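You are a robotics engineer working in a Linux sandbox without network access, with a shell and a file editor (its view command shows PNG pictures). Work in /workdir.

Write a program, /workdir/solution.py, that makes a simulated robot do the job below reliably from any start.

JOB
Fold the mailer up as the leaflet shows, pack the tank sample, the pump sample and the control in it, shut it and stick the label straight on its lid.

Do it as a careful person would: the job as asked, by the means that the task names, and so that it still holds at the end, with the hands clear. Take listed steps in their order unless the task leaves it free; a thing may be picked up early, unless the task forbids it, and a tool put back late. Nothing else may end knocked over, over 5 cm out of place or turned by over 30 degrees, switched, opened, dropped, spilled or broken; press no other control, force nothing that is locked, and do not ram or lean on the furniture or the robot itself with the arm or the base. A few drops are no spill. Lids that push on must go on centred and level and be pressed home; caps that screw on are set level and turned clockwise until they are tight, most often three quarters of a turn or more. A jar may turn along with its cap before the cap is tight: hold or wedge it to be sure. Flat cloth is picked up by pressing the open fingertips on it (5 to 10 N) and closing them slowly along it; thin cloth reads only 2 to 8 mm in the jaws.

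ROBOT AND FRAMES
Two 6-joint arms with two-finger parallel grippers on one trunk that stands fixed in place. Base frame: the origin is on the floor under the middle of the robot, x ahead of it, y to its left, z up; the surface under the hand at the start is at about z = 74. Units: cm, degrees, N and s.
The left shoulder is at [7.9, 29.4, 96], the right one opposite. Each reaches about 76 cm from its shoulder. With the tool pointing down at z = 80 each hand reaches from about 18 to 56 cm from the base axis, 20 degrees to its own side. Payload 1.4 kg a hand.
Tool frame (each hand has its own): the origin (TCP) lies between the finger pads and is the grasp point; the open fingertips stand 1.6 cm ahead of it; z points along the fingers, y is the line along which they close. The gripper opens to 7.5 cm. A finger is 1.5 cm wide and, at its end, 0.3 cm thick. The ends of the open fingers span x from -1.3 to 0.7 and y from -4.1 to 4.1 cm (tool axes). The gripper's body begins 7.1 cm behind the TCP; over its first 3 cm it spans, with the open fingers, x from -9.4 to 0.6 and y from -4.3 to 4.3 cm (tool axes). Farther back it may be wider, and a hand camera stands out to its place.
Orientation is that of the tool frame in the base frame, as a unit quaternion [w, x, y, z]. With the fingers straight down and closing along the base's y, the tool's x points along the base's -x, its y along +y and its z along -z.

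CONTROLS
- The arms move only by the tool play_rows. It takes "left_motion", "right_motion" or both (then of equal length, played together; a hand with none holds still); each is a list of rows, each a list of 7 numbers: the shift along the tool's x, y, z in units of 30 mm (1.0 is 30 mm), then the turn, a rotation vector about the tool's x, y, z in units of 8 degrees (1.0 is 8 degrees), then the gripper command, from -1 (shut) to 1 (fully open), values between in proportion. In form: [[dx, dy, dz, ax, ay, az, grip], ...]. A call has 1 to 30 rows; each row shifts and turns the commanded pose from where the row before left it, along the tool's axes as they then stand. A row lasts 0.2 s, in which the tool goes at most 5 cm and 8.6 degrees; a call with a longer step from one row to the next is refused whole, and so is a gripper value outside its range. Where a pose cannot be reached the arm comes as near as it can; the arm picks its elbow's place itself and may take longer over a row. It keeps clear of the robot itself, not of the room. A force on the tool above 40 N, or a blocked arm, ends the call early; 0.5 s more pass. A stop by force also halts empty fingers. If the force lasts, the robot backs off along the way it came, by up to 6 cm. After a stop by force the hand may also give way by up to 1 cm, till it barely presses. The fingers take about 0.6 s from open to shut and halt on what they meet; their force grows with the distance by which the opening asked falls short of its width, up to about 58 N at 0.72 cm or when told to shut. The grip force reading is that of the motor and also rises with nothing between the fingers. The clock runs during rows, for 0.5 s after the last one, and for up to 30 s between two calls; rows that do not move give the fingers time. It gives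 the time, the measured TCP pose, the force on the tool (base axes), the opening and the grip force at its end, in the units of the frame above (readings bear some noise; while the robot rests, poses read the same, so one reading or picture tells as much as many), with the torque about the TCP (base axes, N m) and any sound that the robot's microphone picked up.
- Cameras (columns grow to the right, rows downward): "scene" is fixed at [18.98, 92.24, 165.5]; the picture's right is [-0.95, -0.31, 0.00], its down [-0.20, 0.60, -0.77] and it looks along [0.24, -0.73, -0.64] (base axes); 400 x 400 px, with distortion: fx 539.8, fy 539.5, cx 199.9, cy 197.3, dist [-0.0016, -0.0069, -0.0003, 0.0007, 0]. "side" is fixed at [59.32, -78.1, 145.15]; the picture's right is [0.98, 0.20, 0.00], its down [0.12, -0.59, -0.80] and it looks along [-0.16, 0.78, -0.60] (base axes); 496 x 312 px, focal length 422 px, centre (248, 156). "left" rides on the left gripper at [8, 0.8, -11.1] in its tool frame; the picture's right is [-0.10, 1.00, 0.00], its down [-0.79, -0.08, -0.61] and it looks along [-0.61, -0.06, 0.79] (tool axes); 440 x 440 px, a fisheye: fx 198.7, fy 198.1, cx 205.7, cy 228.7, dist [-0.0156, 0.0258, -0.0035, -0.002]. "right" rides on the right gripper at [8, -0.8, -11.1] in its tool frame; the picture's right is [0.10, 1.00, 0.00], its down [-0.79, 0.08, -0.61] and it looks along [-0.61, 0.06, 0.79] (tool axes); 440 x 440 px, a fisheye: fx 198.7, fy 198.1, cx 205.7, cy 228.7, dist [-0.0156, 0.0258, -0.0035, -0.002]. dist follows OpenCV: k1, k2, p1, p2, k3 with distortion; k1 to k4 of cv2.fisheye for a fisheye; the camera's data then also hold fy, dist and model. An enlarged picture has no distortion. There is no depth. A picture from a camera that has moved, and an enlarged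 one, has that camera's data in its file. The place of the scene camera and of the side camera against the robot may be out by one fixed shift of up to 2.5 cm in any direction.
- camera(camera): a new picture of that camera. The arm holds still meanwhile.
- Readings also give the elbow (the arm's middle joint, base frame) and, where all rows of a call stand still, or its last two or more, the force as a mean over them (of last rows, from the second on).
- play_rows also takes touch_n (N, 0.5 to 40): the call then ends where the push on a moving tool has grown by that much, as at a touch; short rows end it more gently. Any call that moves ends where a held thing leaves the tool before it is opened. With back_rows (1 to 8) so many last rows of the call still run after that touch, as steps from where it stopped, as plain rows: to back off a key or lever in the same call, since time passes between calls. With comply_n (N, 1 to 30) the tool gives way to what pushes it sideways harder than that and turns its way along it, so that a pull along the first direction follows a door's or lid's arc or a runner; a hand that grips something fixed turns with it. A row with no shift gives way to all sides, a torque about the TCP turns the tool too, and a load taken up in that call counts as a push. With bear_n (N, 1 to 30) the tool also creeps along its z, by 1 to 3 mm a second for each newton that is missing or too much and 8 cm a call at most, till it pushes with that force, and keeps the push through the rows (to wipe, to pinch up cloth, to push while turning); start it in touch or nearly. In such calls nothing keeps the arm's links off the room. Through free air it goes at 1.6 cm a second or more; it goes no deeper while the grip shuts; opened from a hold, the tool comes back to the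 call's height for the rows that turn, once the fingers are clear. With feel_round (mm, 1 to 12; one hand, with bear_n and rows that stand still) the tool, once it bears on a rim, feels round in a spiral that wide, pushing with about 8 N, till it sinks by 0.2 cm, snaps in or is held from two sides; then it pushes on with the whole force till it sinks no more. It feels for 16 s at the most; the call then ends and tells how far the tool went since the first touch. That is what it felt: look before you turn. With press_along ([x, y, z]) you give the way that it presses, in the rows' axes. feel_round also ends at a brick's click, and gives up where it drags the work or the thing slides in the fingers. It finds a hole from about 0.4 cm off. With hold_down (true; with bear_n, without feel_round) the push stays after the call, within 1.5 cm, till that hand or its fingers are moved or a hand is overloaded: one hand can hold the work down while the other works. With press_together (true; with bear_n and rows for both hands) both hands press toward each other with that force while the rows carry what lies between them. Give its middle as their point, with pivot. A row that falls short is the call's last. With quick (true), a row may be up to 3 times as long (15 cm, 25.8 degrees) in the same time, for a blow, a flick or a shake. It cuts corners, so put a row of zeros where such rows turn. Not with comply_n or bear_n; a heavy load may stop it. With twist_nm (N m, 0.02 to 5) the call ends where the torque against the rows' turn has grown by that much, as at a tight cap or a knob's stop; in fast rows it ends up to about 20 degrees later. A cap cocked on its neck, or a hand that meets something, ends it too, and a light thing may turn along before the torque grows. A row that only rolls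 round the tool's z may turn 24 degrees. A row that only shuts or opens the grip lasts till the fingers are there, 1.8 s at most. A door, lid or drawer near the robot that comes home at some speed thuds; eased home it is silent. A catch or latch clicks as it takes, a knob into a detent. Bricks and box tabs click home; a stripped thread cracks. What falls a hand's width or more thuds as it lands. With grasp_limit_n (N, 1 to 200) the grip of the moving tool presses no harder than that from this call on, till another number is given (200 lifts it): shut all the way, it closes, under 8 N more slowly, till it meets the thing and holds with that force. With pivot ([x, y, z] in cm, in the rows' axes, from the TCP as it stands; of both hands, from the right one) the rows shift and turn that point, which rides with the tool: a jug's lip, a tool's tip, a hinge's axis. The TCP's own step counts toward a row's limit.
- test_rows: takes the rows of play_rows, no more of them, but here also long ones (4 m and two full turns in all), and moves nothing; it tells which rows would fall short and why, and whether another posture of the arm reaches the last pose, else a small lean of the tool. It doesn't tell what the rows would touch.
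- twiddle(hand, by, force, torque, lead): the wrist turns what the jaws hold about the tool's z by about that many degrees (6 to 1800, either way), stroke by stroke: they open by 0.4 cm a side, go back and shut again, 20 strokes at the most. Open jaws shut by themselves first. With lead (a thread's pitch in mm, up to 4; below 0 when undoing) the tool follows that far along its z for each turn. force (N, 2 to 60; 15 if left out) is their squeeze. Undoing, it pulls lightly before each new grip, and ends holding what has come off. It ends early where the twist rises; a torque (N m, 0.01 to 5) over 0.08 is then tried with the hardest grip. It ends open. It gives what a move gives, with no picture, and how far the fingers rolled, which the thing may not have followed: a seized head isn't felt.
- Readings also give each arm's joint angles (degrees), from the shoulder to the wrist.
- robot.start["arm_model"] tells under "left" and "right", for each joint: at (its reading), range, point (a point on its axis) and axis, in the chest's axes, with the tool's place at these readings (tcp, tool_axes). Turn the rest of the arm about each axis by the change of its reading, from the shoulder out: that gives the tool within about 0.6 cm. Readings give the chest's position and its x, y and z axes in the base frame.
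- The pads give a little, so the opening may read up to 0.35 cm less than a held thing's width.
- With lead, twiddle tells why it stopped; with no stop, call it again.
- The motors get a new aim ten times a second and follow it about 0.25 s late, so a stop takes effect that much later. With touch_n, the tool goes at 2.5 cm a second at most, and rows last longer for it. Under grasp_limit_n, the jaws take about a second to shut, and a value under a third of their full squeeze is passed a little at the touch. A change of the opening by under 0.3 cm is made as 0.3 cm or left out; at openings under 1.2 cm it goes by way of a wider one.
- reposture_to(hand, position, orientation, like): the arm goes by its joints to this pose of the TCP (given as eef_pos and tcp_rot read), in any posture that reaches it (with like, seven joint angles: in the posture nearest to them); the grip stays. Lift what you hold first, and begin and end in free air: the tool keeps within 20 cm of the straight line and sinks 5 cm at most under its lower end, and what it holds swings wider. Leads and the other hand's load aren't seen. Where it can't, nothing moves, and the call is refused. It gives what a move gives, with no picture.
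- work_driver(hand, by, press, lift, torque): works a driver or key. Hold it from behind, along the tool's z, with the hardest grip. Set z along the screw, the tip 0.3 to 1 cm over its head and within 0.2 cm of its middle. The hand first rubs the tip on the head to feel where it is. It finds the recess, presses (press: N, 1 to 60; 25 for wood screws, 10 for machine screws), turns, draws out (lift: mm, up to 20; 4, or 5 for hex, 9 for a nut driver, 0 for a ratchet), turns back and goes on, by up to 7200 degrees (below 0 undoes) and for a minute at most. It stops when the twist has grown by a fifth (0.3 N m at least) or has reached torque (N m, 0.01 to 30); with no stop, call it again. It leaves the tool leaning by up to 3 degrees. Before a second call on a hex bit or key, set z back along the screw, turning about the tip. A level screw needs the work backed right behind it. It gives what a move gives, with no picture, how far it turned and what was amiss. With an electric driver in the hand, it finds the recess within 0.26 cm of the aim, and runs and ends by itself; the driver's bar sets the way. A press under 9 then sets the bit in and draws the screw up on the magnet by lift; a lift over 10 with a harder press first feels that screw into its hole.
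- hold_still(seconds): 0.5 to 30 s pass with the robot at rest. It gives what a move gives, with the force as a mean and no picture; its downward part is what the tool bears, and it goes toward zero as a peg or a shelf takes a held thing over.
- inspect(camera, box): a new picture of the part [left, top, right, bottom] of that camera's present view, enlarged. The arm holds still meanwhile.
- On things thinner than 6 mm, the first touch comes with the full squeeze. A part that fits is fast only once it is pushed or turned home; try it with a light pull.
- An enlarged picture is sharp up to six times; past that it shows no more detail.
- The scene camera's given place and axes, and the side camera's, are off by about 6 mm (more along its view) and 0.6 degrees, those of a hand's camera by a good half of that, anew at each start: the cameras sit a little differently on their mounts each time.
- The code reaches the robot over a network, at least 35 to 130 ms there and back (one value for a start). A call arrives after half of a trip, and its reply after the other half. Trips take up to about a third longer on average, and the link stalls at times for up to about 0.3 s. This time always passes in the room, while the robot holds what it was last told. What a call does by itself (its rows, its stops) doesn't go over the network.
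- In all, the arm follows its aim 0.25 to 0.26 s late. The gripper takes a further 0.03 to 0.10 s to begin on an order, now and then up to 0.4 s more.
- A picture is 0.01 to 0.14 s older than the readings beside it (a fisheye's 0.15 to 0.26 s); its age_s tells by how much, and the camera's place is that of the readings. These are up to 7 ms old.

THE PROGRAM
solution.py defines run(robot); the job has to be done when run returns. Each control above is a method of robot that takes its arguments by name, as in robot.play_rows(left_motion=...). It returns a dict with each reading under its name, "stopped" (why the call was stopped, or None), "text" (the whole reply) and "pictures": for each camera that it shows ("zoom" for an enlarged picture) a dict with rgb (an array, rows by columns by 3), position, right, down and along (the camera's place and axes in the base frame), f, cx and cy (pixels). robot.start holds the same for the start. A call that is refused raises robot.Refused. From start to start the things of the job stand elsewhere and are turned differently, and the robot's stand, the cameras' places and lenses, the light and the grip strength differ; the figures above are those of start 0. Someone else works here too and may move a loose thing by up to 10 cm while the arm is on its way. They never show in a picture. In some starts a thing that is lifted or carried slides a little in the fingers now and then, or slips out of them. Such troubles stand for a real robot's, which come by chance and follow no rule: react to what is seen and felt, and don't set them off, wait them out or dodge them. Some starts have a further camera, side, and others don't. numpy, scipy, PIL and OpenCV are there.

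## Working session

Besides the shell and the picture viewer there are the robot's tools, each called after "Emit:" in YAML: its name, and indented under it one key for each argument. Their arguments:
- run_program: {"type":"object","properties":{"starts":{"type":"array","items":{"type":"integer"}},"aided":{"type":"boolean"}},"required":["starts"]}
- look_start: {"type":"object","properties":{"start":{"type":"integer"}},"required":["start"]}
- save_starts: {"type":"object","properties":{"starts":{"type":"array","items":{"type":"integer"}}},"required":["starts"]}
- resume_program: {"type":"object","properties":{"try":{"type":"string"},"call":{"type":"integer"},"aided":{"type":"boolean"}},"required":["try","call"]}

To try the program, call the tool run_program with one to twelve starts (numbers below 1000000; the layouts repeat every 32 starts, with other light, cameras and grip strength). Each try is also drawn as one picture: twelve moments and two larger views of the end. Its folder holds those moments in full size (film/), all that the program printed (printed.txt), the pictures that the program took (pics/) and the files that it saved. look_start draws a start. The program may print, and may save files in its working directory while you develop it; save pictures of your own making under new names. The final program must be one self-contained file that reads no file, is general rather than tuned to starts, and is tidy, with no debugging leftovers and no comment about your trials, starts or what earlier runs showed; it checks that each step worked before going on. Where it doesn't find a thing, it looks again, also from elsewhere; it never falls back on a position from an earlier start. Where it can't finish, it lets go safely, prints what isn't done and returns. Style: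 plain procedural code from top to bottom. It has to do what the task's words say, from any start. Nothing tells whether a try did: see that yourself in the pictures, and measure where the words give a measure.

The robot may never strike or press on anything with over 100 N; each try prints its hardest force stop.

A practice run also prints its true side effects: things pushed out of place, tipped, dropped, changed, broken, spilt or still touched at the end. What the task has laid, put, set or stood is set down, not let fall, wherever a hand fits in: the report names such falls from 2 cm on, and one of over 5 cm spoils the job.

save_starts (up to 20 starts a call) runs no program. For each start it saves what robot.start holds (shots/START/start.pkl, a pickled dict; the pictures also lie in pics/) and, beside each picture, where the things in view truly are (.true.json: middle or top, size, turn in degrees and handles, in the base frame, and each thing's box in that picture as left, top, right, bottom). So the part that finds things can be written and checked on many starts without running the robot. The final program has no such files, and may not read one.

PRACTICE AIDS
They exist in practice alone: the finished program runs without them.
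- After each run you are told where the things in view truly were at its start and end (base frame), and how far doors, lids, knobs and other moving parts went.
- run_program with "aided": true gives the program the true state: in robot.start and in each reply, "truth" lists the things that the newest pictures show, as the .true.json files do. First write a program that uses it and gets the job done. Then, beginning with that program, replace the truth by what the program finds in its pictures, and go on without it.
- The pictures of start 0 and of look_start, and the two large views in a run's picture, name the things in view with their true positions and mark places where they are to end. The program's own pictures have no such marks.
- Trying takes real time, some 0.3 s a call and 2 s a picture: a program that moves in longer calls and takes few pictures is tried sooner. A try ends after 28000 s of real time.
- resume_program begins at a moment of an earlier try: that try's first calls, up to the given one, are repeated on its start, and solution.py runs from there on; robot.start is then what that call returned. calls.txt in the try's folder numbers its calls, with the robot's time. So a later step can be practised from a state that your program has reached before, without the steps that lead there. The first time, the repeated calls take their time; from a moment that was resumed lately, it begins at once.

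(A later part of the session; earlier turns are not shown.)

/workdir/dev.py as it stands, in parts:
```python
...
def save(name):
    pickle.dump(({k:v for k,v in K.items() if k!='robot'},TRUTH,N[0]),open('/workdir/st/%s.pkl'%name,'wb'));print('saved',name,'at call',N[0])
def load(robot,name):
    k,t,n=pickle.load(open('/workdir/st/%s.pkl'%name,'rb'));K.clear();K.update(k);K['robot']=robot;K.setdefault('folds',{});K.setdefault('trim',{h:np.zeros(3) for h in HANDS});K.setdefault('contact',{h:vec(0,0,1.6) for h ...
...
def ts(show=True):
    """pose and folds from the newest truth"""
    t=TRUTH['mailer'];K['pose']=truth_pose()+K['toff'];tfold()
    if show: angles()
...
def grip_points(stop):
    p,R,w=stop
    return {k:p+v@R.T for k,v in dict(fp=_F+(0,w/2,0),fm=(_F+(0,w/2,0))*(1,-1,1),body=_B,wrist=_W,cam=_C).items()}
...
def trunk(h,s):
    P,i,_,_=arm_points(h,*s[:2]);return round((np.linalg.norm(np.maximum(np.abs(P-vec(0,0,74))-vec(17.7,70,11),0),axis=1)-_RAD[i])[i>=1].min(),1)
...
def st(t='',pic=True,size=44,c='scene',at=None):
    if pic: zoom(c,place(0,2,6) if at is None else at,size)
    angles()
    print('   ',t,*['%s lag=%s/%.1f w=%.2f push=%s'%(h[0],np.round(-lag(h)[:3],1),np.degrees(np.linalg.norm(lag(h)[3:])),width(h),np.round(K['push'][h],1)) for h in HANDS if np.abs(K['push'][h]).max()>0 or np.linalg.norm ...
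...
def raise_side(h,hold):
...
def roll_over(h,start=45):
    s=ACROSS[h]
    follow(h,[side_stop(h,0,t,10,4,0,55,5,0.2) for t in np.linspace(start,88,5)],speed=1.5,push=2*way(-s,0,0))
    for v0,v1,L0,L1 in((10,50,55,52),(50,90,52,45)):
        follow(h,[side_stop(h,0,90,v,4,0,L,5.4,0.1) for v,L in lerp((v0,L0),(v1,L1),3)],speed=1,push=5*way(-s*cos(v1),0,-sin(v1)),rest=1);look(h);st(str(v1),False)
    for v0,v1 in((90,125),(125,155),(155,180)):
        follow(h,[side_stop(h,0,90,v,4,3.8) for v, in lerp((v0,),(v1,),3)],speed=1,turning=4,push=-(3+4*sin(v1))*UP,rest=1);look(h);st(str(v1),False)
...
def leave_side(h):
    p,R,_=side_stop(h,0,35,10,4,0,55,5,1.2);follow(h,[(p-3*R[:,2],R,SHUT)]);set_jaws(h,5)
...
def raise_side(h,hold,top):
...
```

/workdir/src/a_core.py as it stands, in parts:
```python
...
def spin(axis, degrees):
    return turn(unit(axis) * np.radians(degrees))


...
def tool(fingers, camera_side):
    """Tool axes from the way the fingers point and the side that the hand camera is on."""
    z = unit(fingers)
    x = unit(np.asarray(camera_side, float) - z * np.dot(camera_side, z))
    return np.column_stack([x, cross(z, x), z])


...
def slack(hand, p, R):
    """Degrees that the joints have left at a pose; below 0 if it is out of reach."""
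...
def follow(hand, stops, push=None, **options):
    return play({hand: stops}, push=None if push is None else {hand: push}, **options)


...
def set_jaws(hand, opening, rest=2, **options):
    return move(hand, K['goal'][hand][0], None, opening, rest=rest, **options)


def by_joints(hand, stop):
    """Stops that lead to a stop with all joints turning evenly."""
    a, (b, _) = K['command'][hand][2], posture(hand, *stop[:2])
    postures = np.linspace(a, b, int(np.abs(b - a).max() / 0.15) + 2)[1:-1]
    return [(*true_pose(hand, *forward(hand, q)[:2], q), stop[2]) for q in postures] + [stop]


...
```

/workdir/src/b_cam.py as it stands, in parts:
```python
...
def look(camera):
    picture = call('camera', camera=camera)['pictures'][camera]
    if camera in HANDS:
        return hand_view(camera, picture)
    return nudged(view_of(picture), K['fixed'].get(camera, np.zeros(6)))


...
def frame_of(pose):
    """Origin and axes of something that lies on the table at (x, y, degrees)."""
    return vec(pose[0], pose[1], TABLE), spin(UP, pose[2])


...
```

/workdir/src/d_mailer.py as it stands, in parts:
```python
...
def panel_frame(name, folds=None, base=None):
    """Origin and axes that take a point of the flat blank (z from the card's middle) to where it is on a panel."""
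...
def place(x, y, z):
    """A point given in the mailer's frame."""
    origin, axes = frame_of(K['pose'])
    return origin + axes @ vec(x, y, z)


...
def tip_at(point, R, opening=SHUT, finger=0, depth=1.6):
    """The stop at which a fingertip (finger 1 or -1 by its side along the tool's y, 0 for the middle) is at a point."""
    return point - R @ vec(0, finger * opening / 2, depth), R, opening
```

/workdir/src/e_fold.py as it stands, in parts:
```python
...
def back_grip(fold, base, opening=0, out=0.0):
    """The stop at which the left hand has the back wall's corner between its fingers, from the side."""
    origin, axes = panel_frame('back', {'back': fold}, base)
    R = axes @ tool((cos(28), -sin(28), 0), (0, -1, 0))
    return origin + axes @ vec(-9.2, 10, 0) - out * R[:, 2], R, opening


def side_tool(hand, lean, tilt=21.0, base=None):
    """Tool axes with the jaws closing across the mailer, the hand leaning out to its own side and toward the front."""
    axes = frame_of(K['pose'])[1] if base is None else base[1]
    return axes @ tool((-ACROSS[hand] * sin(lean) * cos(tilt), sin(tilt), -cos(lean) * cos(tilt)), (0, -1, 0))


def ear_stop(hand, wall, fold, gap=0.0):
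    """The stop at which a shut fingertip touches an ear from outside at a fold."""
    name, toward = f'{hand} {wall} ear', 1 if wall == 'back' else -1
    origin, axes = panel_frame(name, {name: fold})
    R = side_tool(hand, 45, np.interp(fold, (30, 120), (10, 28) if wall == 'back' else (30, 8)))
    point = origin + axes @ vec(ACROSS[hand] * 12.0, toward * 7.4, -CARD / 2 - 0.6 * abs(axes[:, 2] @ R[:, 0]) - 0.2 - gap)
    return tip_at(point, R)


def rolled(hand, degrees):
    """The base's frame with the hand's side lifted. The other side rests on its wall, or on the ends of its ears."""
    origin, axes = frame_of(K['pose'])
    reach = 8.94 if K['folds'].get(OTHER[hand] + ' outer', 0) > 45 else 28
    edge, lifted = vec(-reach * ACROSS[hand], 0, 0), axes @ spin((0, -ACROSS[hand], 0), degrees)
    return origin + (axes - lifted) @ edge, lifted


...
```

```bash
cd /workdir; cat >> dev.py <<'E'
_POLY={}
for _n in PANELS:
    _p=np.array(PANELS[_n][3],float);_e=np.roll(_p,-1,0)-_p;_nn=np.column_stack([_e[:,1],-_e[:,0]])/np.linalg.norm(_e,axis=1)[:,None]
    if ((_p.mean(0)-_p)*_nn).sum(1).max()>0: _nn=-_nn
    _POLY[_n]=(_nn,(_p*_nn).sum(1))
def pdist(P,n,folds=None,base=None):
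    o,M=panel_frame(n,folds,base);Q=(P-o)@M;nn,c=_POLY[n]
    return np.hypot(np.maximum((Q[:,:2]@nn.T-c).max(1),0),np.maximum(np.abs(Q[:,2])-0.15,0))
def gaps(stop,folds=None,base=None,tipzone=1.8,skip=()):
    """least distances (without the fingertips): to panels, with the name, and the lowest point's height"""
    P=np.vstack(list(grip_points(stop).values()));P=P[(P-stop[0])@stop[1][:,2]<1.6-tipzone]
    d=min((round(float(pdist(P,n,folds,base).min()),1),n) for n in PANELS if n not in skip)
    Q=P[(P-stop[0])@stop[1][:,2]<-4]
    return d,round(float(Q[:,2].min()-TABLE),1)
def lean_tool(hand,out,front,spin_,base=None):
    axes=frame_of(K['pose'])[1] if base is None else base[1];s=ACROSS[hand]
    R=tool((-s*sin(out)*cos(front),sin(front),-cos(out)*cos(front)),(0,-1,0))
    return axes@R@spin(UP,s*spin_)
E
cat > t.py <<'E'
from dev import *
load(None,'forked');K['pose']=vec(41,0,-90);K['folds']={'front':88,'back':87,'left front ear':-34,'right front ear':-34}
h='right'
print(frame_of(K['pose'])[1].T@lean_tool(h,40,0,60))
def tp(wall,e,r=3.4,z=2.0):
    t=1 if wall=='back' else -1
    return place(8.48+r*cos(e)+0.7*sin(e),t*(5.15-r*sin(e)+0.7*cos(e)),z)
for wall,es in (('back',(-15,30,60,90,120,150,165)),('front',(-50,0,45,90,120,150,165))):
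  for e in es:
    res=[]
    for out in (25,35,45,55):
      for fr in (-20,-10,0,10,20,30,40):
        for sp in (0,30,45,60,75,90):
          s=tip_at(tp(wall,e),lean_tool(h,out,fr,sp));f={'right %s ear'%wall:e}
          (d,n),low=gaps(s,f,skip=('right %s ear'%wall,'base','right outer'));de=gaps(s,f,skip=[n for n in PANELS if n!='right %s ear'%wall])[0][0]
          res.append((min(d,2.5)+min(low,4.5)*0.5+min(de,0.3)*4,out,fr,sp,d,n,low,de))
    res.sort(reverse=True)
    print(wall,e,[r[1:5]+r[6:] for r in res[:7]])
E
time python3 t.py
```

```text
[[-0.66 -0.38 -0.64]
 [-0.5 0.87 0]
 [0.56 0.32 -0.77]]
back -15 [(35, 40, 45, 2.5, 3.7, 0.4), (25, -20, 0, 2.5, 4.6, 0.2), (45, 20, 0, 2.1, 4.4, 0.4), (45, 30, 0, 2.3, 4.0, 0.6), (45, 30, 30, 2.7, 3.4, 0.4), (25, -20, 90, 2.1, 4.1, 0.3), (55, 20, 0, 2.5, 3.0, 0.4)]
back 30 [(25, 40, 30, 2.9, 4.6, 0.3), (45, 0, 0, 2.2, 4.7, 0.4), (45, 10, 0, 2.5, 4.6, 0.2), (55, 0, 0, 2.5, 3.4, 0.7), (55, 10, 0, 2.5, 3.3, 0.5), (45, -10, 0, 2.1, 3.8, 0.8), (25, 40, 45, 3.1, 4.6, 0.1)]
back 60 [(35, 20, 30, 2.4, 5.1, 0.3), (35, 20, 45, 2.7, 4.1, 0.5), (45, 30, 0, 3.1, 4.0, 0.5), (45, 20, 0, 2.3, 4.4, 0.7), (35, 30, 30, 3.2, 4.7, 0.2), (55, 0, 0, 2.8, 3.4, 1.4), (45, 30, 30, 2.7, 3.4, 0.5)]
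back 90 [(35, 30, 30, 3.0, 4.7, 0.9), (25, 40, 30, 2.8, 4.6, 0.6), (25, 30, 45, 2.9, 5.3, 0.5), (25, 20, 75, 2.6, 4.5, 0.8), (25, 30, 60, 2.4, 4.9, 0.6), (35, 40, 0, 2.5, 4.2, 0.8), (25, 40, 0, 2.3, 4.8, 0.6)]
back 120 [(25, 20, 90, 2.2, 4.1, 1.1), (25, 20, 75, 2.0, 4.5, 1.0), (45, 30, 30, 2.7, 3.4, 1.7), (35, 30, 45, 2.2, 4.0, 1.5), (25, 40, 0, 1.9, 4.8, 1.3), (35, 40, 0, 2.0, 4.2, 1.6), (25, 40, 30, 1.7, 4.6, 1.3)]
back 150 [(25, 20, 90, 1.5, 4.1, 1.1), (35, 40, 30, 1.5, 4.0, 1.6), (25, 40, 0, 1.2, 4.8, 0.8), (35, 40, 0, 1.2, 4.2, 1.1), (25, 30, 60, 1.0, 4.9, 1.4), (45, 40, 30, 1.6, 3.0, 1.7), (25, 20, 75, 0.7, 4.5, 1.1)]
back 165 [(25, 40, 45, 0.6, 4.6, 1.2), (25, 40, 0, 0.5, 4.8, 0.6), (25, 30, 75, 0.9, 3.7, 1.3), (25, 30, 60, 0.5, 4.9, 1.2), (25, 20, 90, 0.7, 4.1, 1.0), (45, 40, 30, 1.2, 3.0, 1.1), (35, 40, 30, 0.6, 4.0, 1.0)]
front -50 [(35, 30, 30, 4.0, 4.7, 0.4), (35, 30, 0, 3.5, 4.8, 0.4), (35, 20, 30, 3.6, 5.1, 0.3), (25, 40, 45, 4.2, 4.6, 0.5), (25, 40, 30, 4.3, 4.6, 0.5), (25, 40, 0, 3.4, 4.8, 0.3), (25, 30, 60, 3.9, 4.9, 0.5)]
front 0 [(45, 10, 0, 2.9, 4.6, 0.5), (45, 0, 0, 2.9, 4.7, 0.5), (35, 30, 30, 3.1, 4.7, 0.9), (35, 30, 0, 3.3, 4.8, 0.4), (35, 20, 30, 2.9, 5.1, 0.7), (35, 20, 0, 3.3, 5.2, 0.6), (35, 10, 30, 2.8, 5.0, 0.5)]
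front 45 [(45, 10, 0, 3.0, 4.6, 1.0), (35, 30, 30, 3.1, 4.7, 1.4), (35, 30, 0, 3.2, 4.8, 0.9), (35, 20, 30, 3.0, 5.1, 1.2), (35, 20, 0, 3.3, 5.2, 0.7), (35, 10, 30, 2.8, 5.0, 1.0), (25, 40, 45, 2.8, 4.6, 1.3)]
front 90 [(35, 20, 30, 2.6, 5.1, 1.0), (25, 10, 60, 2.5, 5.4, 0.7), (25, 0, 90, 2.8, 5.0, 0.9), (25, 0, 75, 2.8, 5.0, 0.8), (25, 10, 75, 2.4, 5.0, 0.8), (25, 10, 45, 2.4, 5.9, 0.7), (25, 20, 45, 2.3, 5.8, 0.6)]
front 120 [(25, 0, 90, 1.9, 5.0, 0.6), (25, 0, 75, 1.8, 5.0, 0.7), (35, 0, 90, 2.1, 3.6, 1.0), (35, 0, 60, 2.2, 3.2, 1.1), (35, 20, 30, 1.5, 5.1, 0.5), (35, 10, 45, 1.8, 3.9, 0.9), (35, 0, 75, 2.1, 3.3, 1.0)]
front 150 [(25, -10, 90, 1.8, 4.8, 0.7), (25, -10, 75, 1.2, 4.7, 0.6), (35, -10, 90, 1.7, 3.0, 0.9), (35, -10, 75, 1.5, 3.4, 0.8), (25, 0, 90, 0.9, 5.0, 0.3), (25, 0, 60, 0.8, 5.1, 0.3), (45, 10, 0, 0.6, 4.6, 0.3)]
front 165 [(25, -10, 90, 1.0, 4.8, 0.5), (25, -10, 75, 0.9, 4.7, 0.5), (25, -20, 90, 1.0, 4.1, 0.9), (25, -10, 60, 0.5, 4.7, 0.4), (35, -10, 90, 1.0, 3.0, 0.7), (35, -10, 75, 0.8, 3.4, 0.6), (45, 0, 0, 0.0, 4.7, 0.3)]
real	0m7.746s
user	0m7.329s
sys	0m0.184s
```

```bash
cd /workdir; cat > t.py <<'E'
from dev import *
load(None,'forked');K['pose']=vec(41,0,-90);K['folds']={'front':88,'back':87,'left front ear':-34,'right front ear':-34}
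h='right'
def tp(wall,e,r=3.4,z=2.0):
    t=1 if wall=='back' else -1
    return place(8.48+r*cos(e)+0.7*sin(e),t*(5.15-r*sin(e)+0.7*cos(e)),z)
for out,sp in ((28,80),(30,65),(32,50)):
 for wall,es,frs in (('back',(-20,30,60,90,120,150,160),(0,5,12,18,24,28,30)),('front',(-55,0,45,90,120,150,160),(8,8,5,0,-5,-10,-12))):
  row=[]
  for e,fr in zip(es,frs):
    K['pose']=vec(41,0,-90)
    s=tip_at(tp(wall,e),lean_tool(h,out,fr,sp));f={'right %s ear'%wall:e}
    (d,n),low=gaps(s,f,skip=('right %s ear'%wall,'base','right outer'));de=gaps(s,f,skip=[n for n in PANELS if n!='right %s ear'%wall])[0][0]
    tr=trunk(h,s);sl=[]
    for y in (0,8,16):
        K['pose']=vec(41,y,-90);s=tip_at(tp(wall,e),lean_tool(h,out,fr,sp));sl.append(int(slack(h,*s[:2])))
    row.append('%d: %.1f %s ear%.1f low%.1f tr%.0f %s'%(e,d,n.replace('right','R'),de,low,tr,sl))
  print(out,sp,wall);print('   '+'\n   '.join(row))
E
time python3 t.py
```

```text
28 80 back
   -20: 1.4 lid ear0.0 low4.6 tr26 [27, 16, 6]
   30: 2.0 R wing ear0.0 low4.6 tr22 [24, 12, 1]
   60: 1.6 R wing ear0.3 low4.3 tr19 [18, 6, 0]
   90: 2.4 R wing ear1.0 low3.9 tr17 [11, 0, 0]
   120: 1.9 front ear1.2 low3.3 tr14 [6, 0, 0]
   150: 0.8 front ear1.4 low3.0 tr14 [2, 0, 0]
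   160: 0.7 front ear1.4 low2.8 tr13 [1, 0, 0]
28 80 front
   -55: 3.2 front ear0.0 low4.5 tr9 [13, 0, 0]
   0: 2.6 R inner ear0.1 low4.5 tr12 [19, 3, 0]
   45: 2.4 R top ear0.5 low4.6 tr15 [21, 6, 0]
   90: 2.9 front ear1.0 low4.6 tr18 [21, 7, 0]
   120: 1.9 R wing ear0.9 low4.5 tr19 [21, 8, 0]
   150: 1.6 R wing ear0.7 low4.3 tr19 [21, 8, 0]
   160: 1.4 front ear0.7 low4.2 tr19 [21, 9, 0]
30 65 back
   -20: 2.2 R wing ear0.0 low4.3 tr26 [43, 31, 21]
   30: 1.7 R wing ear0.0 low4.3 tr22 [39, 27, 17]
   60: 1.4 R wing ear0.6 low4.2 tr19 [33, 21, 11]
   90: 2.3 R wing ear0.9 low4.0 tr17 [27, 15, 6]
   120: 2.0 R front ear ear1.3 low3.7 tr15 [21, 10, 2]
   150: 1.1 R front ear ear1.4 low3.5 tr14 [17, 8, 1]
   160: 1.0 front ear1.4 low3.3 tr14 [16, 7, 0]
30 65 front
   -55: 3.3 front ear0.0 low4.3 tr10 [19, 13, 2]
   0: 2.5 R inner ear0.3 low4.3 tr12 [25, 19, 7]
   45: 2.4 R top ear0.6 low4.3 tr15 [35, 22, 11]
   90: 2.7 R wing ear0.9 low4.3 tr18 [36, 23, 12]
   120: 1.4 R wing ear1.1 low4.3 tr18 [36, 24, 13]
   150: 0.8 R wing ear0.7 low4.1 tr19 [37, 24, 14]
   160: 0.7 R wing ear0.6 low4.0 tr19 [37, 25, 15]
32 50 back
   -20: 2.7 R wing ear0.0 low4.1 tr24 [48, 46, 36]
   30: 1.2 R wing ear0.2 low4.2 tr20 [49, 42, 32]
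   60: 1.6 R wing ear0.6 low4.4 tr17 [45, 36, 26]
   90: 2.0 R wing ear0.9 low4.4 tr15 [36, 30, 21]
   120: 1.7 R wing ear1.3 low4.3 tr14 [31, 25, 17]
   150: 0.7 R wing ear1.5 low4.3 tr14 [31, 22, 15]
   160: 0.4 R wing ear1.1 low4.2 tr14 [30, 22, 15]
32 50 front
   -55: 3.4 front ear0.0 low4.3 tr8 [22, 28, 18]
   0: 2.5 R inner ear0.4 low4.3 tr10 [27, 32, 22]
   45: 2.5 R top ear0.7 low4.2 tr13 [38, 37, 26]
   90: 2.2 R wing ear1.0 low4.1 tr16 [48, 38, 27]
   120: 0.6 R wing ear1.1 low3.8 tr17 [47, 39, 28]
   150: 0.0 R wing ear0.8 low3.6 tr17 [46, 39, 29]
   160: 0.0 R wing ear0.7 low3.4 tr17 [45, 40, 30]
real	0m1.058s
user	0m1.181s
sys	0m0.053s
```

```bash
cd /workdir; python3 - <<'E'
p='src/e_fold.py';s=open(p).read()
a=s.index("def ear_stop(");b=s.index("def rolled(")
s=s[:a]+'''def ear_stop(hand, wall, fold, gap=0.0):
    """The stop at which a shut fingertip touches an ear from outside at a fold."""
    name, toward = f'{hand} {wall} ear', 1 if wall == 'back' else -1
    origin, axes = panel_frame(name, {name: fold})
    tilt = np.interp(fold, (0, 90, 150), (2, 18, 28) if wall == 'back' else (8, 0, -10))
    R = side_tool(hand, 30, tilt) @ spin(UP, ACROSS[hand] * 63)
    point = origin + axes @ vec(ACROSS[hand] * 11.9, toward * 7.1, -CARD / 2 - 0.6 * abs(axes[:, 2] @ R[:, 0]) - 0.15 - gap)
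    return tip_at(point, R)


'''+s[b:]
open(p,'w').write(s)
E
cat >> dev.py <<'E'
def sweep1(hand,wall,top,force=1):
    nm='%s %s ear'%(hand,wall);f=min(K['folds'].get(nm,0),0)
    p,R,w=ear_stop(hand,wall,f-12,1.2)
    assert follow(hand,[(p-5*R[:,2]+2*UP,R,w),(p-3*R[:,2],R,w),(p,R,w)],speed=2.5)
    for f0,f1 in((f,70),(70,top-20),(top-20,top)):
        n=panel_frame(nm,{nm:f1})[1][:,2]
        assert follow(hand,[ear_stop(hand,wall,f) for f in np.linspace(f0,f1,6)[1:]],speed=1,rest=1,push=force*n*(1+f1/80))
        if f1>100: look(hand);st(str(f1),False)
    assert follow(hand,[ear_stop(hand,wall,f) for f in (top-18,115,95,80,65)],speed=1,push=0)
    p,R,w=ear_stop(hand,wall,65,0.6);follow(hand,[(p-6*R[:,2],R,w)]);look(hand);st('free',False)
E
cat > solution.py <<'E'
import sys; sys.path.insert(0,'/workdir')
from dev import *
def run(robot):
    load(robot,'forked');h,o='right','left'
    K['pose']=vec(41,0,-90);base=frame_of(K['pose'])
    follow(h,by_joints(h,(place(20,3,12),ear_stop(h,'back',0)[1],SHUT)))
    assert follow(o,[back_grip(b,base) for b in(110,125,135)],push=5*way(0,-0.5,-1),turning=6,rest=1)
    assert follow(o,[back_grip(b,base) for b in(120,100,88)],push=-8*UP,turning=6,rest=1);look(h);ts();K['folds']['front']=86;K['folds']['back']=88;save('backheld')
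    sweep1(h,'back',155);sweep1(h,'front',140,0.5);ts(False);save('earsR')
    raise_side(h,lambda base:back_grip(88,base),9);ts(False);save('raisedR')
    leave_side(h)
    roll_over(h,35);save('preclick')
    set_jaws(h,0);look(h);st('shut',True)
    set_jaws(h,2.5);look(h);st('open',False)
E
```

```text
(no output)
```

Emit:
resume_program:
  try: "053_start29"
  call: 95
  aided: true

```text
start 29: the program ran to its end; ended at 212 s after 51 calls; force stops 0; side effects: lab box back is still touched; lab box left dust is still touched; lab box left back ear is still touched; picture: runs/062_start29/film.png
truly, at the start (base frame, cm): mailer middle [39.6, -6.9, 74.1], turned -90.0 degrees; tank sample middle [58.1, 24.5, 75.7], turned -67.0 degrees; mailer inside top [40.0, -6.9, 74.3], turned -90.0 degrees; pump sample middle [47.1, 17.0, 75.7], turned -46.0 degrees; control middle [58.3, 9.7, 75.7], turned 124.0 degrees; label middle [48.1, -35.8, 81.5], turned -74.0 degrees; mailer right outer wall middle [39.6, -18.6, 74.1], turned to -0.0 degrees (shut 90.0, open 0.0); mailer right front ear middle [31.7, -17.6, 74.1], turned to -0.0 degrees (shut 90.0, open 0.0); mailer right wall top middle [39.6, -21.9, 74.1], turned to -0.0 degrees (shut 90.0, open 0.0); red lead middle [38.4, 56.0, 74.2]; mailer right inner wall middle [39.6, -25.0, 74.1], turned to -0.0 degrees (shut 90.0, open 0.0); white lead middle [38.4, 44.0, 74.2]; mailer front wall middle [31.6, -6.9, 74.1], turned to 0.0 degrees (shut 90.0, open 0.0); mailer right back ear middle [47.5, -17.6, 74.1], turned to 0.0 degrees (shut 90.0, open 0.0); mailer back wall middle [47.7, -6.9, 74.1], turned to -0.0 degrees (shut 90.0, open 0.0); red plug middle [50.4, 53.8, 74.6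], turned -90.0 degrees
truly, at the end (base frame, cm): mailer middle [42.6, 0.7, 74.2], turned -92.0 degrees; tank sample middle [58.1, 24.5, 75.7], turned -67.0 degrees; mailer inside top [43.0, 0.7, 74.3], turned -92.0 degrees; pump sample middle [50.9, 20.5, 75.7], turned -50.0 degrees; control middle [55.2, 18.6, 75.7], turned 55.0 degrees; label middle [48.6, -34.7, 81.5], turned -80.0 degrees; mailer left back ear middle [48.2, 11.3, 76.9], turned to 1.0 degrees (shut 90.0, open 0.0); mailer right outer wall middle [42.2, -11.0, 74.2], turned to -0.0 degrees (shut 90.0, open 0.0); mailer right front ear middle [36.9, -9.8, 76.9], turned to 1.7 degrees (shut 90.0, open 0.0); mailer left lid wing middle [48.8, 10.3, 84.9], turned to 0.7 degrees (shut 90.0, open 0.0); mailer right back ear middle [46.4, -9.8, 77.0], turned to 30.8 degrees (shut 90.0, open 0.0); mailer right wall top middle [42.1, -14.3, 74.2], turned to 1.1 degrees (shut 90.0, open 0.0); mailer left outer wall middle [42.9, 12.5, 74.2], turned to 0.9 degrees (shut 90.0, open 0.0); mailer left wall top middle [43.0, 15.7, 74.2], turned to 1.3 degrees (shut 90.0, open 0.0); mailer front wall middle [37.2, 0.9, 77.0], turned to 85.6 degrees (shut 90.0, open 0.0); mailer right inner wall middle [41.9, -17.4, 74.3], turned to 1.0 degrees (shut 90.0, open 0.0)
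truly, parts that move: mailer right outer wall turns from 90 (shut) to 0 (open) degrees: -0 at the start, -4.8 to -0 on the way, -0 at the end; mailer right front ear turns from 90 (shut) to 0 (open) degrees: -0 at the start, -36.4 to 14.2 on the way, 1.7 at the end; mailer right wall top turns from 90 (shut) to 0 (open) degrees: -0 at the start, -0 to 4.2 on the way, 1.1 at the end; mailer right inner wall turns from 90 (shut) to 0 (open) degrees: -0 at the start, -0 to 1.1 on the way, 1 at the end; mailer front wall turns from 90 (shut) to 0 (open) degrees: 0 at the start, 0 to 85.9 on the way, 85.6 at the end; mailer right back ear turns from 90 (shut) to 0 (open) degrees: 0 at the start, 0 to 63.2 on the way, 30.8 at the end; mailer back wall turns from 90 (shut) to 0 (open) degrees: -0 at the start, -0 to 134 on the way, 85.8 at the end; mailer left back ear turns from 90 (shut) to 0 (open) degrees: 0.1 at the start, -0.9 to 10.8 on the way, 1 at the end
0 0 0]
   T#126 [42.5, 0.8, 74.2] -92.0 0 Rfrontear=2 ~Rwalltop=1 ~Rinner=1 ~front=86 Rbackear=31 back=86 ~Lfrontear=-34 Lbackear=1 Lwalltop=1 Linner=1 Rlidwing=-1
    raised l lag=[-0.1 0.5 0.1]/1.7 w=0.23 push=[0 0 -8 0 0 0] r lag=[-0.3 0.6 0.5]/2.0 w=0.00 push=[0.1 3 0 0 0 0]
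   T#128 [42.5, 0.8, 74.2] -92.0 0 Rfrontear=2 Rwalltop=1 Rinner=1 ~front=86 Rbackear=31 back=86 ~Lfrontear=-34 Lbackear=1 Lwalltop=1 ~Linner=1 ~Rlidwing=-1
    rest l lag=[-0.1 0.4 0.1]/1.7 w=0.23 push=[0 0 -8 0 0 0] r lag=[-0.1 0 0.1]/0.4 w=0.00 push=[0 0 0 0 0 0]
saved raisedR at call 128
   T#133 [42.5, 0.8, 74.2] -92.0 0 Rfrontear=2 Rwalltop=1 ~Rinner=1 front=86 Rbackear=31 ~back=86 ~Lfrontear=-34 Lbackear=1 Lwalltop=1 ~Linner=1 Rlidwing=-1
    50 l lag=[-0.1 0.4 0.1]/1.8 w=0.23 push=[0 0 -8 0 0 0] r lag=[-1 0.2 -0.9]/2.6 w=5.41 push=[0.1 3.2 -3.8 0 0 0]
   T#135 [42.5, 0.8, 74.2] -92.0 0 Rfrontear=2 Rwalltop=1 ~Rinner=1 front=86 Rbackear=31 back=86 ~Lfrontear=-34 Lbackear=1 Lwalltop=1 ~Linner=1 ~Rlidwing=-1
    90 l lag=[-0.1 0.4 0.1]/1.8 w=0.23 push=[0 0 -8 0 0 0] r lag=[-1.3 -1 -2]/5.1 w=5.41 push=[0 0 -5 0 0 0]
   T#137 [42.5, 0.7, 74.1] -92.0 0 Rfrontear=2 Rwalltop=1 ~Rinner=1 front=86 Rbackear=31 back=86 ~Lfrontear=-34 Lbackear=1 Lwalltop=1 ~Linner=1 ~Rlidwing=-1
    125 l lag=[-0.1 0.4 0.1]/1.6 w=0.23 push=[0 0 -8 0 0 0] r lag=[-1.3 -0.4 -1.5]/3.2 w=4.46 push=[0 0 -6.3 0 0 0]
   T#139 [42.5, 0.7, 74.2] -92.0 0 Rfrontear=2 Rwalltop=1 Rinner=1 front=86 Rbackear=31 ~back=86 ~Lfrontear=-34 Lbackear=1 Lwalltop=1 ~Linner=1 ~Rlidwing=-1
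    155 l lag=[-0.1 0.4 0.1]/1.6 w=0.23 push=[0 0 -8 0 0 0] r lag=[-1.5 -1.1 -1.5]/3.8 w=2.64 push=[0 0 -4.7 0 0 0]
   T#141 [42.6, 0.7, 74.2] -92.0 0 Rfrontear=2 Rwalltop=1 Rinner=1 front=86 Rbackear=31 ~back=86 ~Lfrontear=-34 Lbackear=1 Lwalltop=1 ~Linner=1 ~Rlidwing=-1
    180 l lag=[-0.1 0.4 0.1]/1.6 w=0.23 push=[0 0 -8 0 0 0] r lag=[-0.7 -0.4 -0.8]/2.1 w=0.89 push=[0 0 -3 0 0 0]
saved preclick at call 141
   T#144 [42.6, 0.7, 74.2] -92.0 0 Rfrontear=2 Rwalltop=1 Rinner=1 front=86 Rbackear=31 ~back=86 ~Lfrontear=-34 Lbackear=1 Lwalltop=1 ~Linner=1 ~Rlidwing=-1
    shut l lag=[-0.1 0.4 0.1]/1.7 w=0.23 push=[0 0 -8 0 0 0] r lag=[-0.7 -0.5 -0.8]/1.8 w=0.00 push=[0 0 -3 0 0 0]
   T#146 [42.6, 0.7, 74.2] -92.0 0 Rfrontear=2 Rwalltop=1 Rinner=1 front=86 Rbackear=31 ~back=86 ~Lfrontear=-34 Lbackear=1 Lwalltop=1 ~Linner=1 ~Rlidwing=-1
    open l lag=[-0.1 0.4 0.1]/1.6 w=0.23 push=[0 0 -8 0 0 0] r lag=[-0.7 -0.5 -0.8]/2.1 w=2.51 push=[0 0 -3 0 0 0]
```

```bash
cd /workdir; cut -c1-170 $(ls -d runs/* | tail -1)/printed.txt | head -22
```

```text
   T#99 [41.5, -1.0, 74.2] -91.0 0 ~Rfrontear=-34 ~Rwalltop=1 ~Rinner=1 ~front=86 back=88 Lfrontear=-34 Rlidwing=1
saved backheld at call 99
   T#103 [40.9, -0.2, 74.2] -95.0 0 ~Rfrontear=-34 Rwalltop=1 Rinner=1 ~front=86 Rbackear=56 back=87 ~Lfrontear=-34 Lbackear=6 Rlidwing=-2 Llidwing=3
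    135 l lag=[0 -0.2 0.1]/0.9 w=0.23 push=[0 0 -8 0 0 0] r lag=[1.9 -1.8 0.2]/5.4 w=0.00 push=[1.9 1.9 -0.1 0 0 0]
   T#105 [41.5, -0.3, 74.2] -92.0 0 ~Rfrontear=-34 Rwalltop=1 Rinner=1 ~front=86 Rbackear=63 back=87 ~Lfrontear=-34 Lbackear=2 Rlidwing=-2 Llidwing=2
    155 l lag=[0 -0.1 0.1]/0.9 w=0.23 push=[0 0 -8 0 0 0] r lag=[2 -2.4 0.2]/6.5 w=0.00 push=[2.7 1.2 -0.1 0 0 0]
   T#108 [41.1, 0.0, 74.2] -94.0 0 ~Rfrontear=-34 Rwalltop=1 Rinner=1 ~front=86 Rbackear=31 back=87 ~Lfrontear=-34 Lbackear=5 Rlidwing=-1 Llidwing=2
    free l lag=[0 0 0.1]/0.9 w=0.26 push=[0 0 -8 0 0 0] r lag=[0.1 0 -0.1]/0.4 w=0.00 push=[0 0 0 0 0 0]
   T#112 [42.3, 1.6, 74.3] -96.0 1 Router=-5 Rfrontear=14 Rwalltop=4 Rinner=1 ~front=86 Rbackear=31 back=89 Louter=1 ~Lfrontear=-34 Lbackear=10 ~Rlidwing=-1 Llidwing=5
    120 l lag=[1.1 1.3 0.1]/2.4 w=0.26 push=[0 0 -8 0 0 0] r lag=[-0.9 -1.9 1.6]/3.9 w=0.00 push=[-0.6 1.1 0 0 0 0]
   T#114 [42.3, 1.9, 74.3] -97.0 1 Router=-4 Rfrontear=14 Rwalltop=4 Rinner=1 ~front=86 Rbackear=31 back=89 Louter=1 ~Lfrontear=-34 Lbackear=11 ~Rlidwing=-1 Llidwing=6
    140 l lag=[1.2 1.5 0.1]/2.6 w=0.26 push=[0 0 -8 0 0 0] r lag=[-0.5 -2.6 1.6]/4.2 w=0.00 push=[-1 0.9 -0.1 0 0 0]
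   T#117 [42.9, 0.9, 74.2] -92.0 0 Router=-1 Rfrontear=2 Rwalltop=1 Rinner=1 ~front=86 ~Rbackear=31 back=89 Louter=1 ~Lfrontear=-34 Lbackear=4 ~Rlidwing=-1 Llidwing=2
    free l lag=[1.1 1 0.1]/2.3 w=0.23 push=[0 0 -8 0 0 0] r lag=[-0.2 0.3 0]/1.0 w=0.00 push=[0 0 0 0 0 0]
saved earsR at call 117
   T#121 [42.2, 1.1, 76.3] -93.0 10 ~Rfrontear=2 Rwalltop=1 Rinner=1 ~front=86 ~Rbackear=31 back=79 Louter=3 ~Lfrontear=-34 Lbackear=2 Lwalltop=2 Linner=2 ~Rlidwing=-1
    lifted l lag=[-0.2 0.4 -0.8]/1.8 w=0.23 push=[0 0 -1 0 0 0] r lag=[0.3 0 0.2]/0.8 w=0.00 push=[0 0 0 0 0 0]
   T#126 [42.5, 0.8, 74.2] -92.0 0 Rfrontear=2 ~Rwalltop=1 ~Rinner=1 ~front=86 Rbackear=31 back=86 ~Lfrontear=-34 Lbackear=1 Lwalltop=1 Linner=1 Rlidwing=-1
    raised l lag=[-0.1 0.5 0.1]/1.7 w=0.23 push=[0 0 -8 0 0 0] r lag=[-0.3 0.6 0.5]/2.0 w=0.00 push=[0.1 3 0 0 0 0]
   T#128 [42.5, 0.8, 74.2] -92.0 0 Rfrontear=2 Rwalltop=1 Rinner=1 ~front=86 Rbackear=31 back=86 ~Lfrontear=-34 Lbackear=1 Lwalltop=1 ~Linner=1 ~Rlidwing=-1
    rest l lag=[-0.1 0.4 0.1]/1.7 w=0.23 push=[0 0 -8 0 0 0] r lag=[-0.1 0 0.1]/0.4 w=0.00 push=[0 0 0 0 0 0]
saved raisedR at call 128
```

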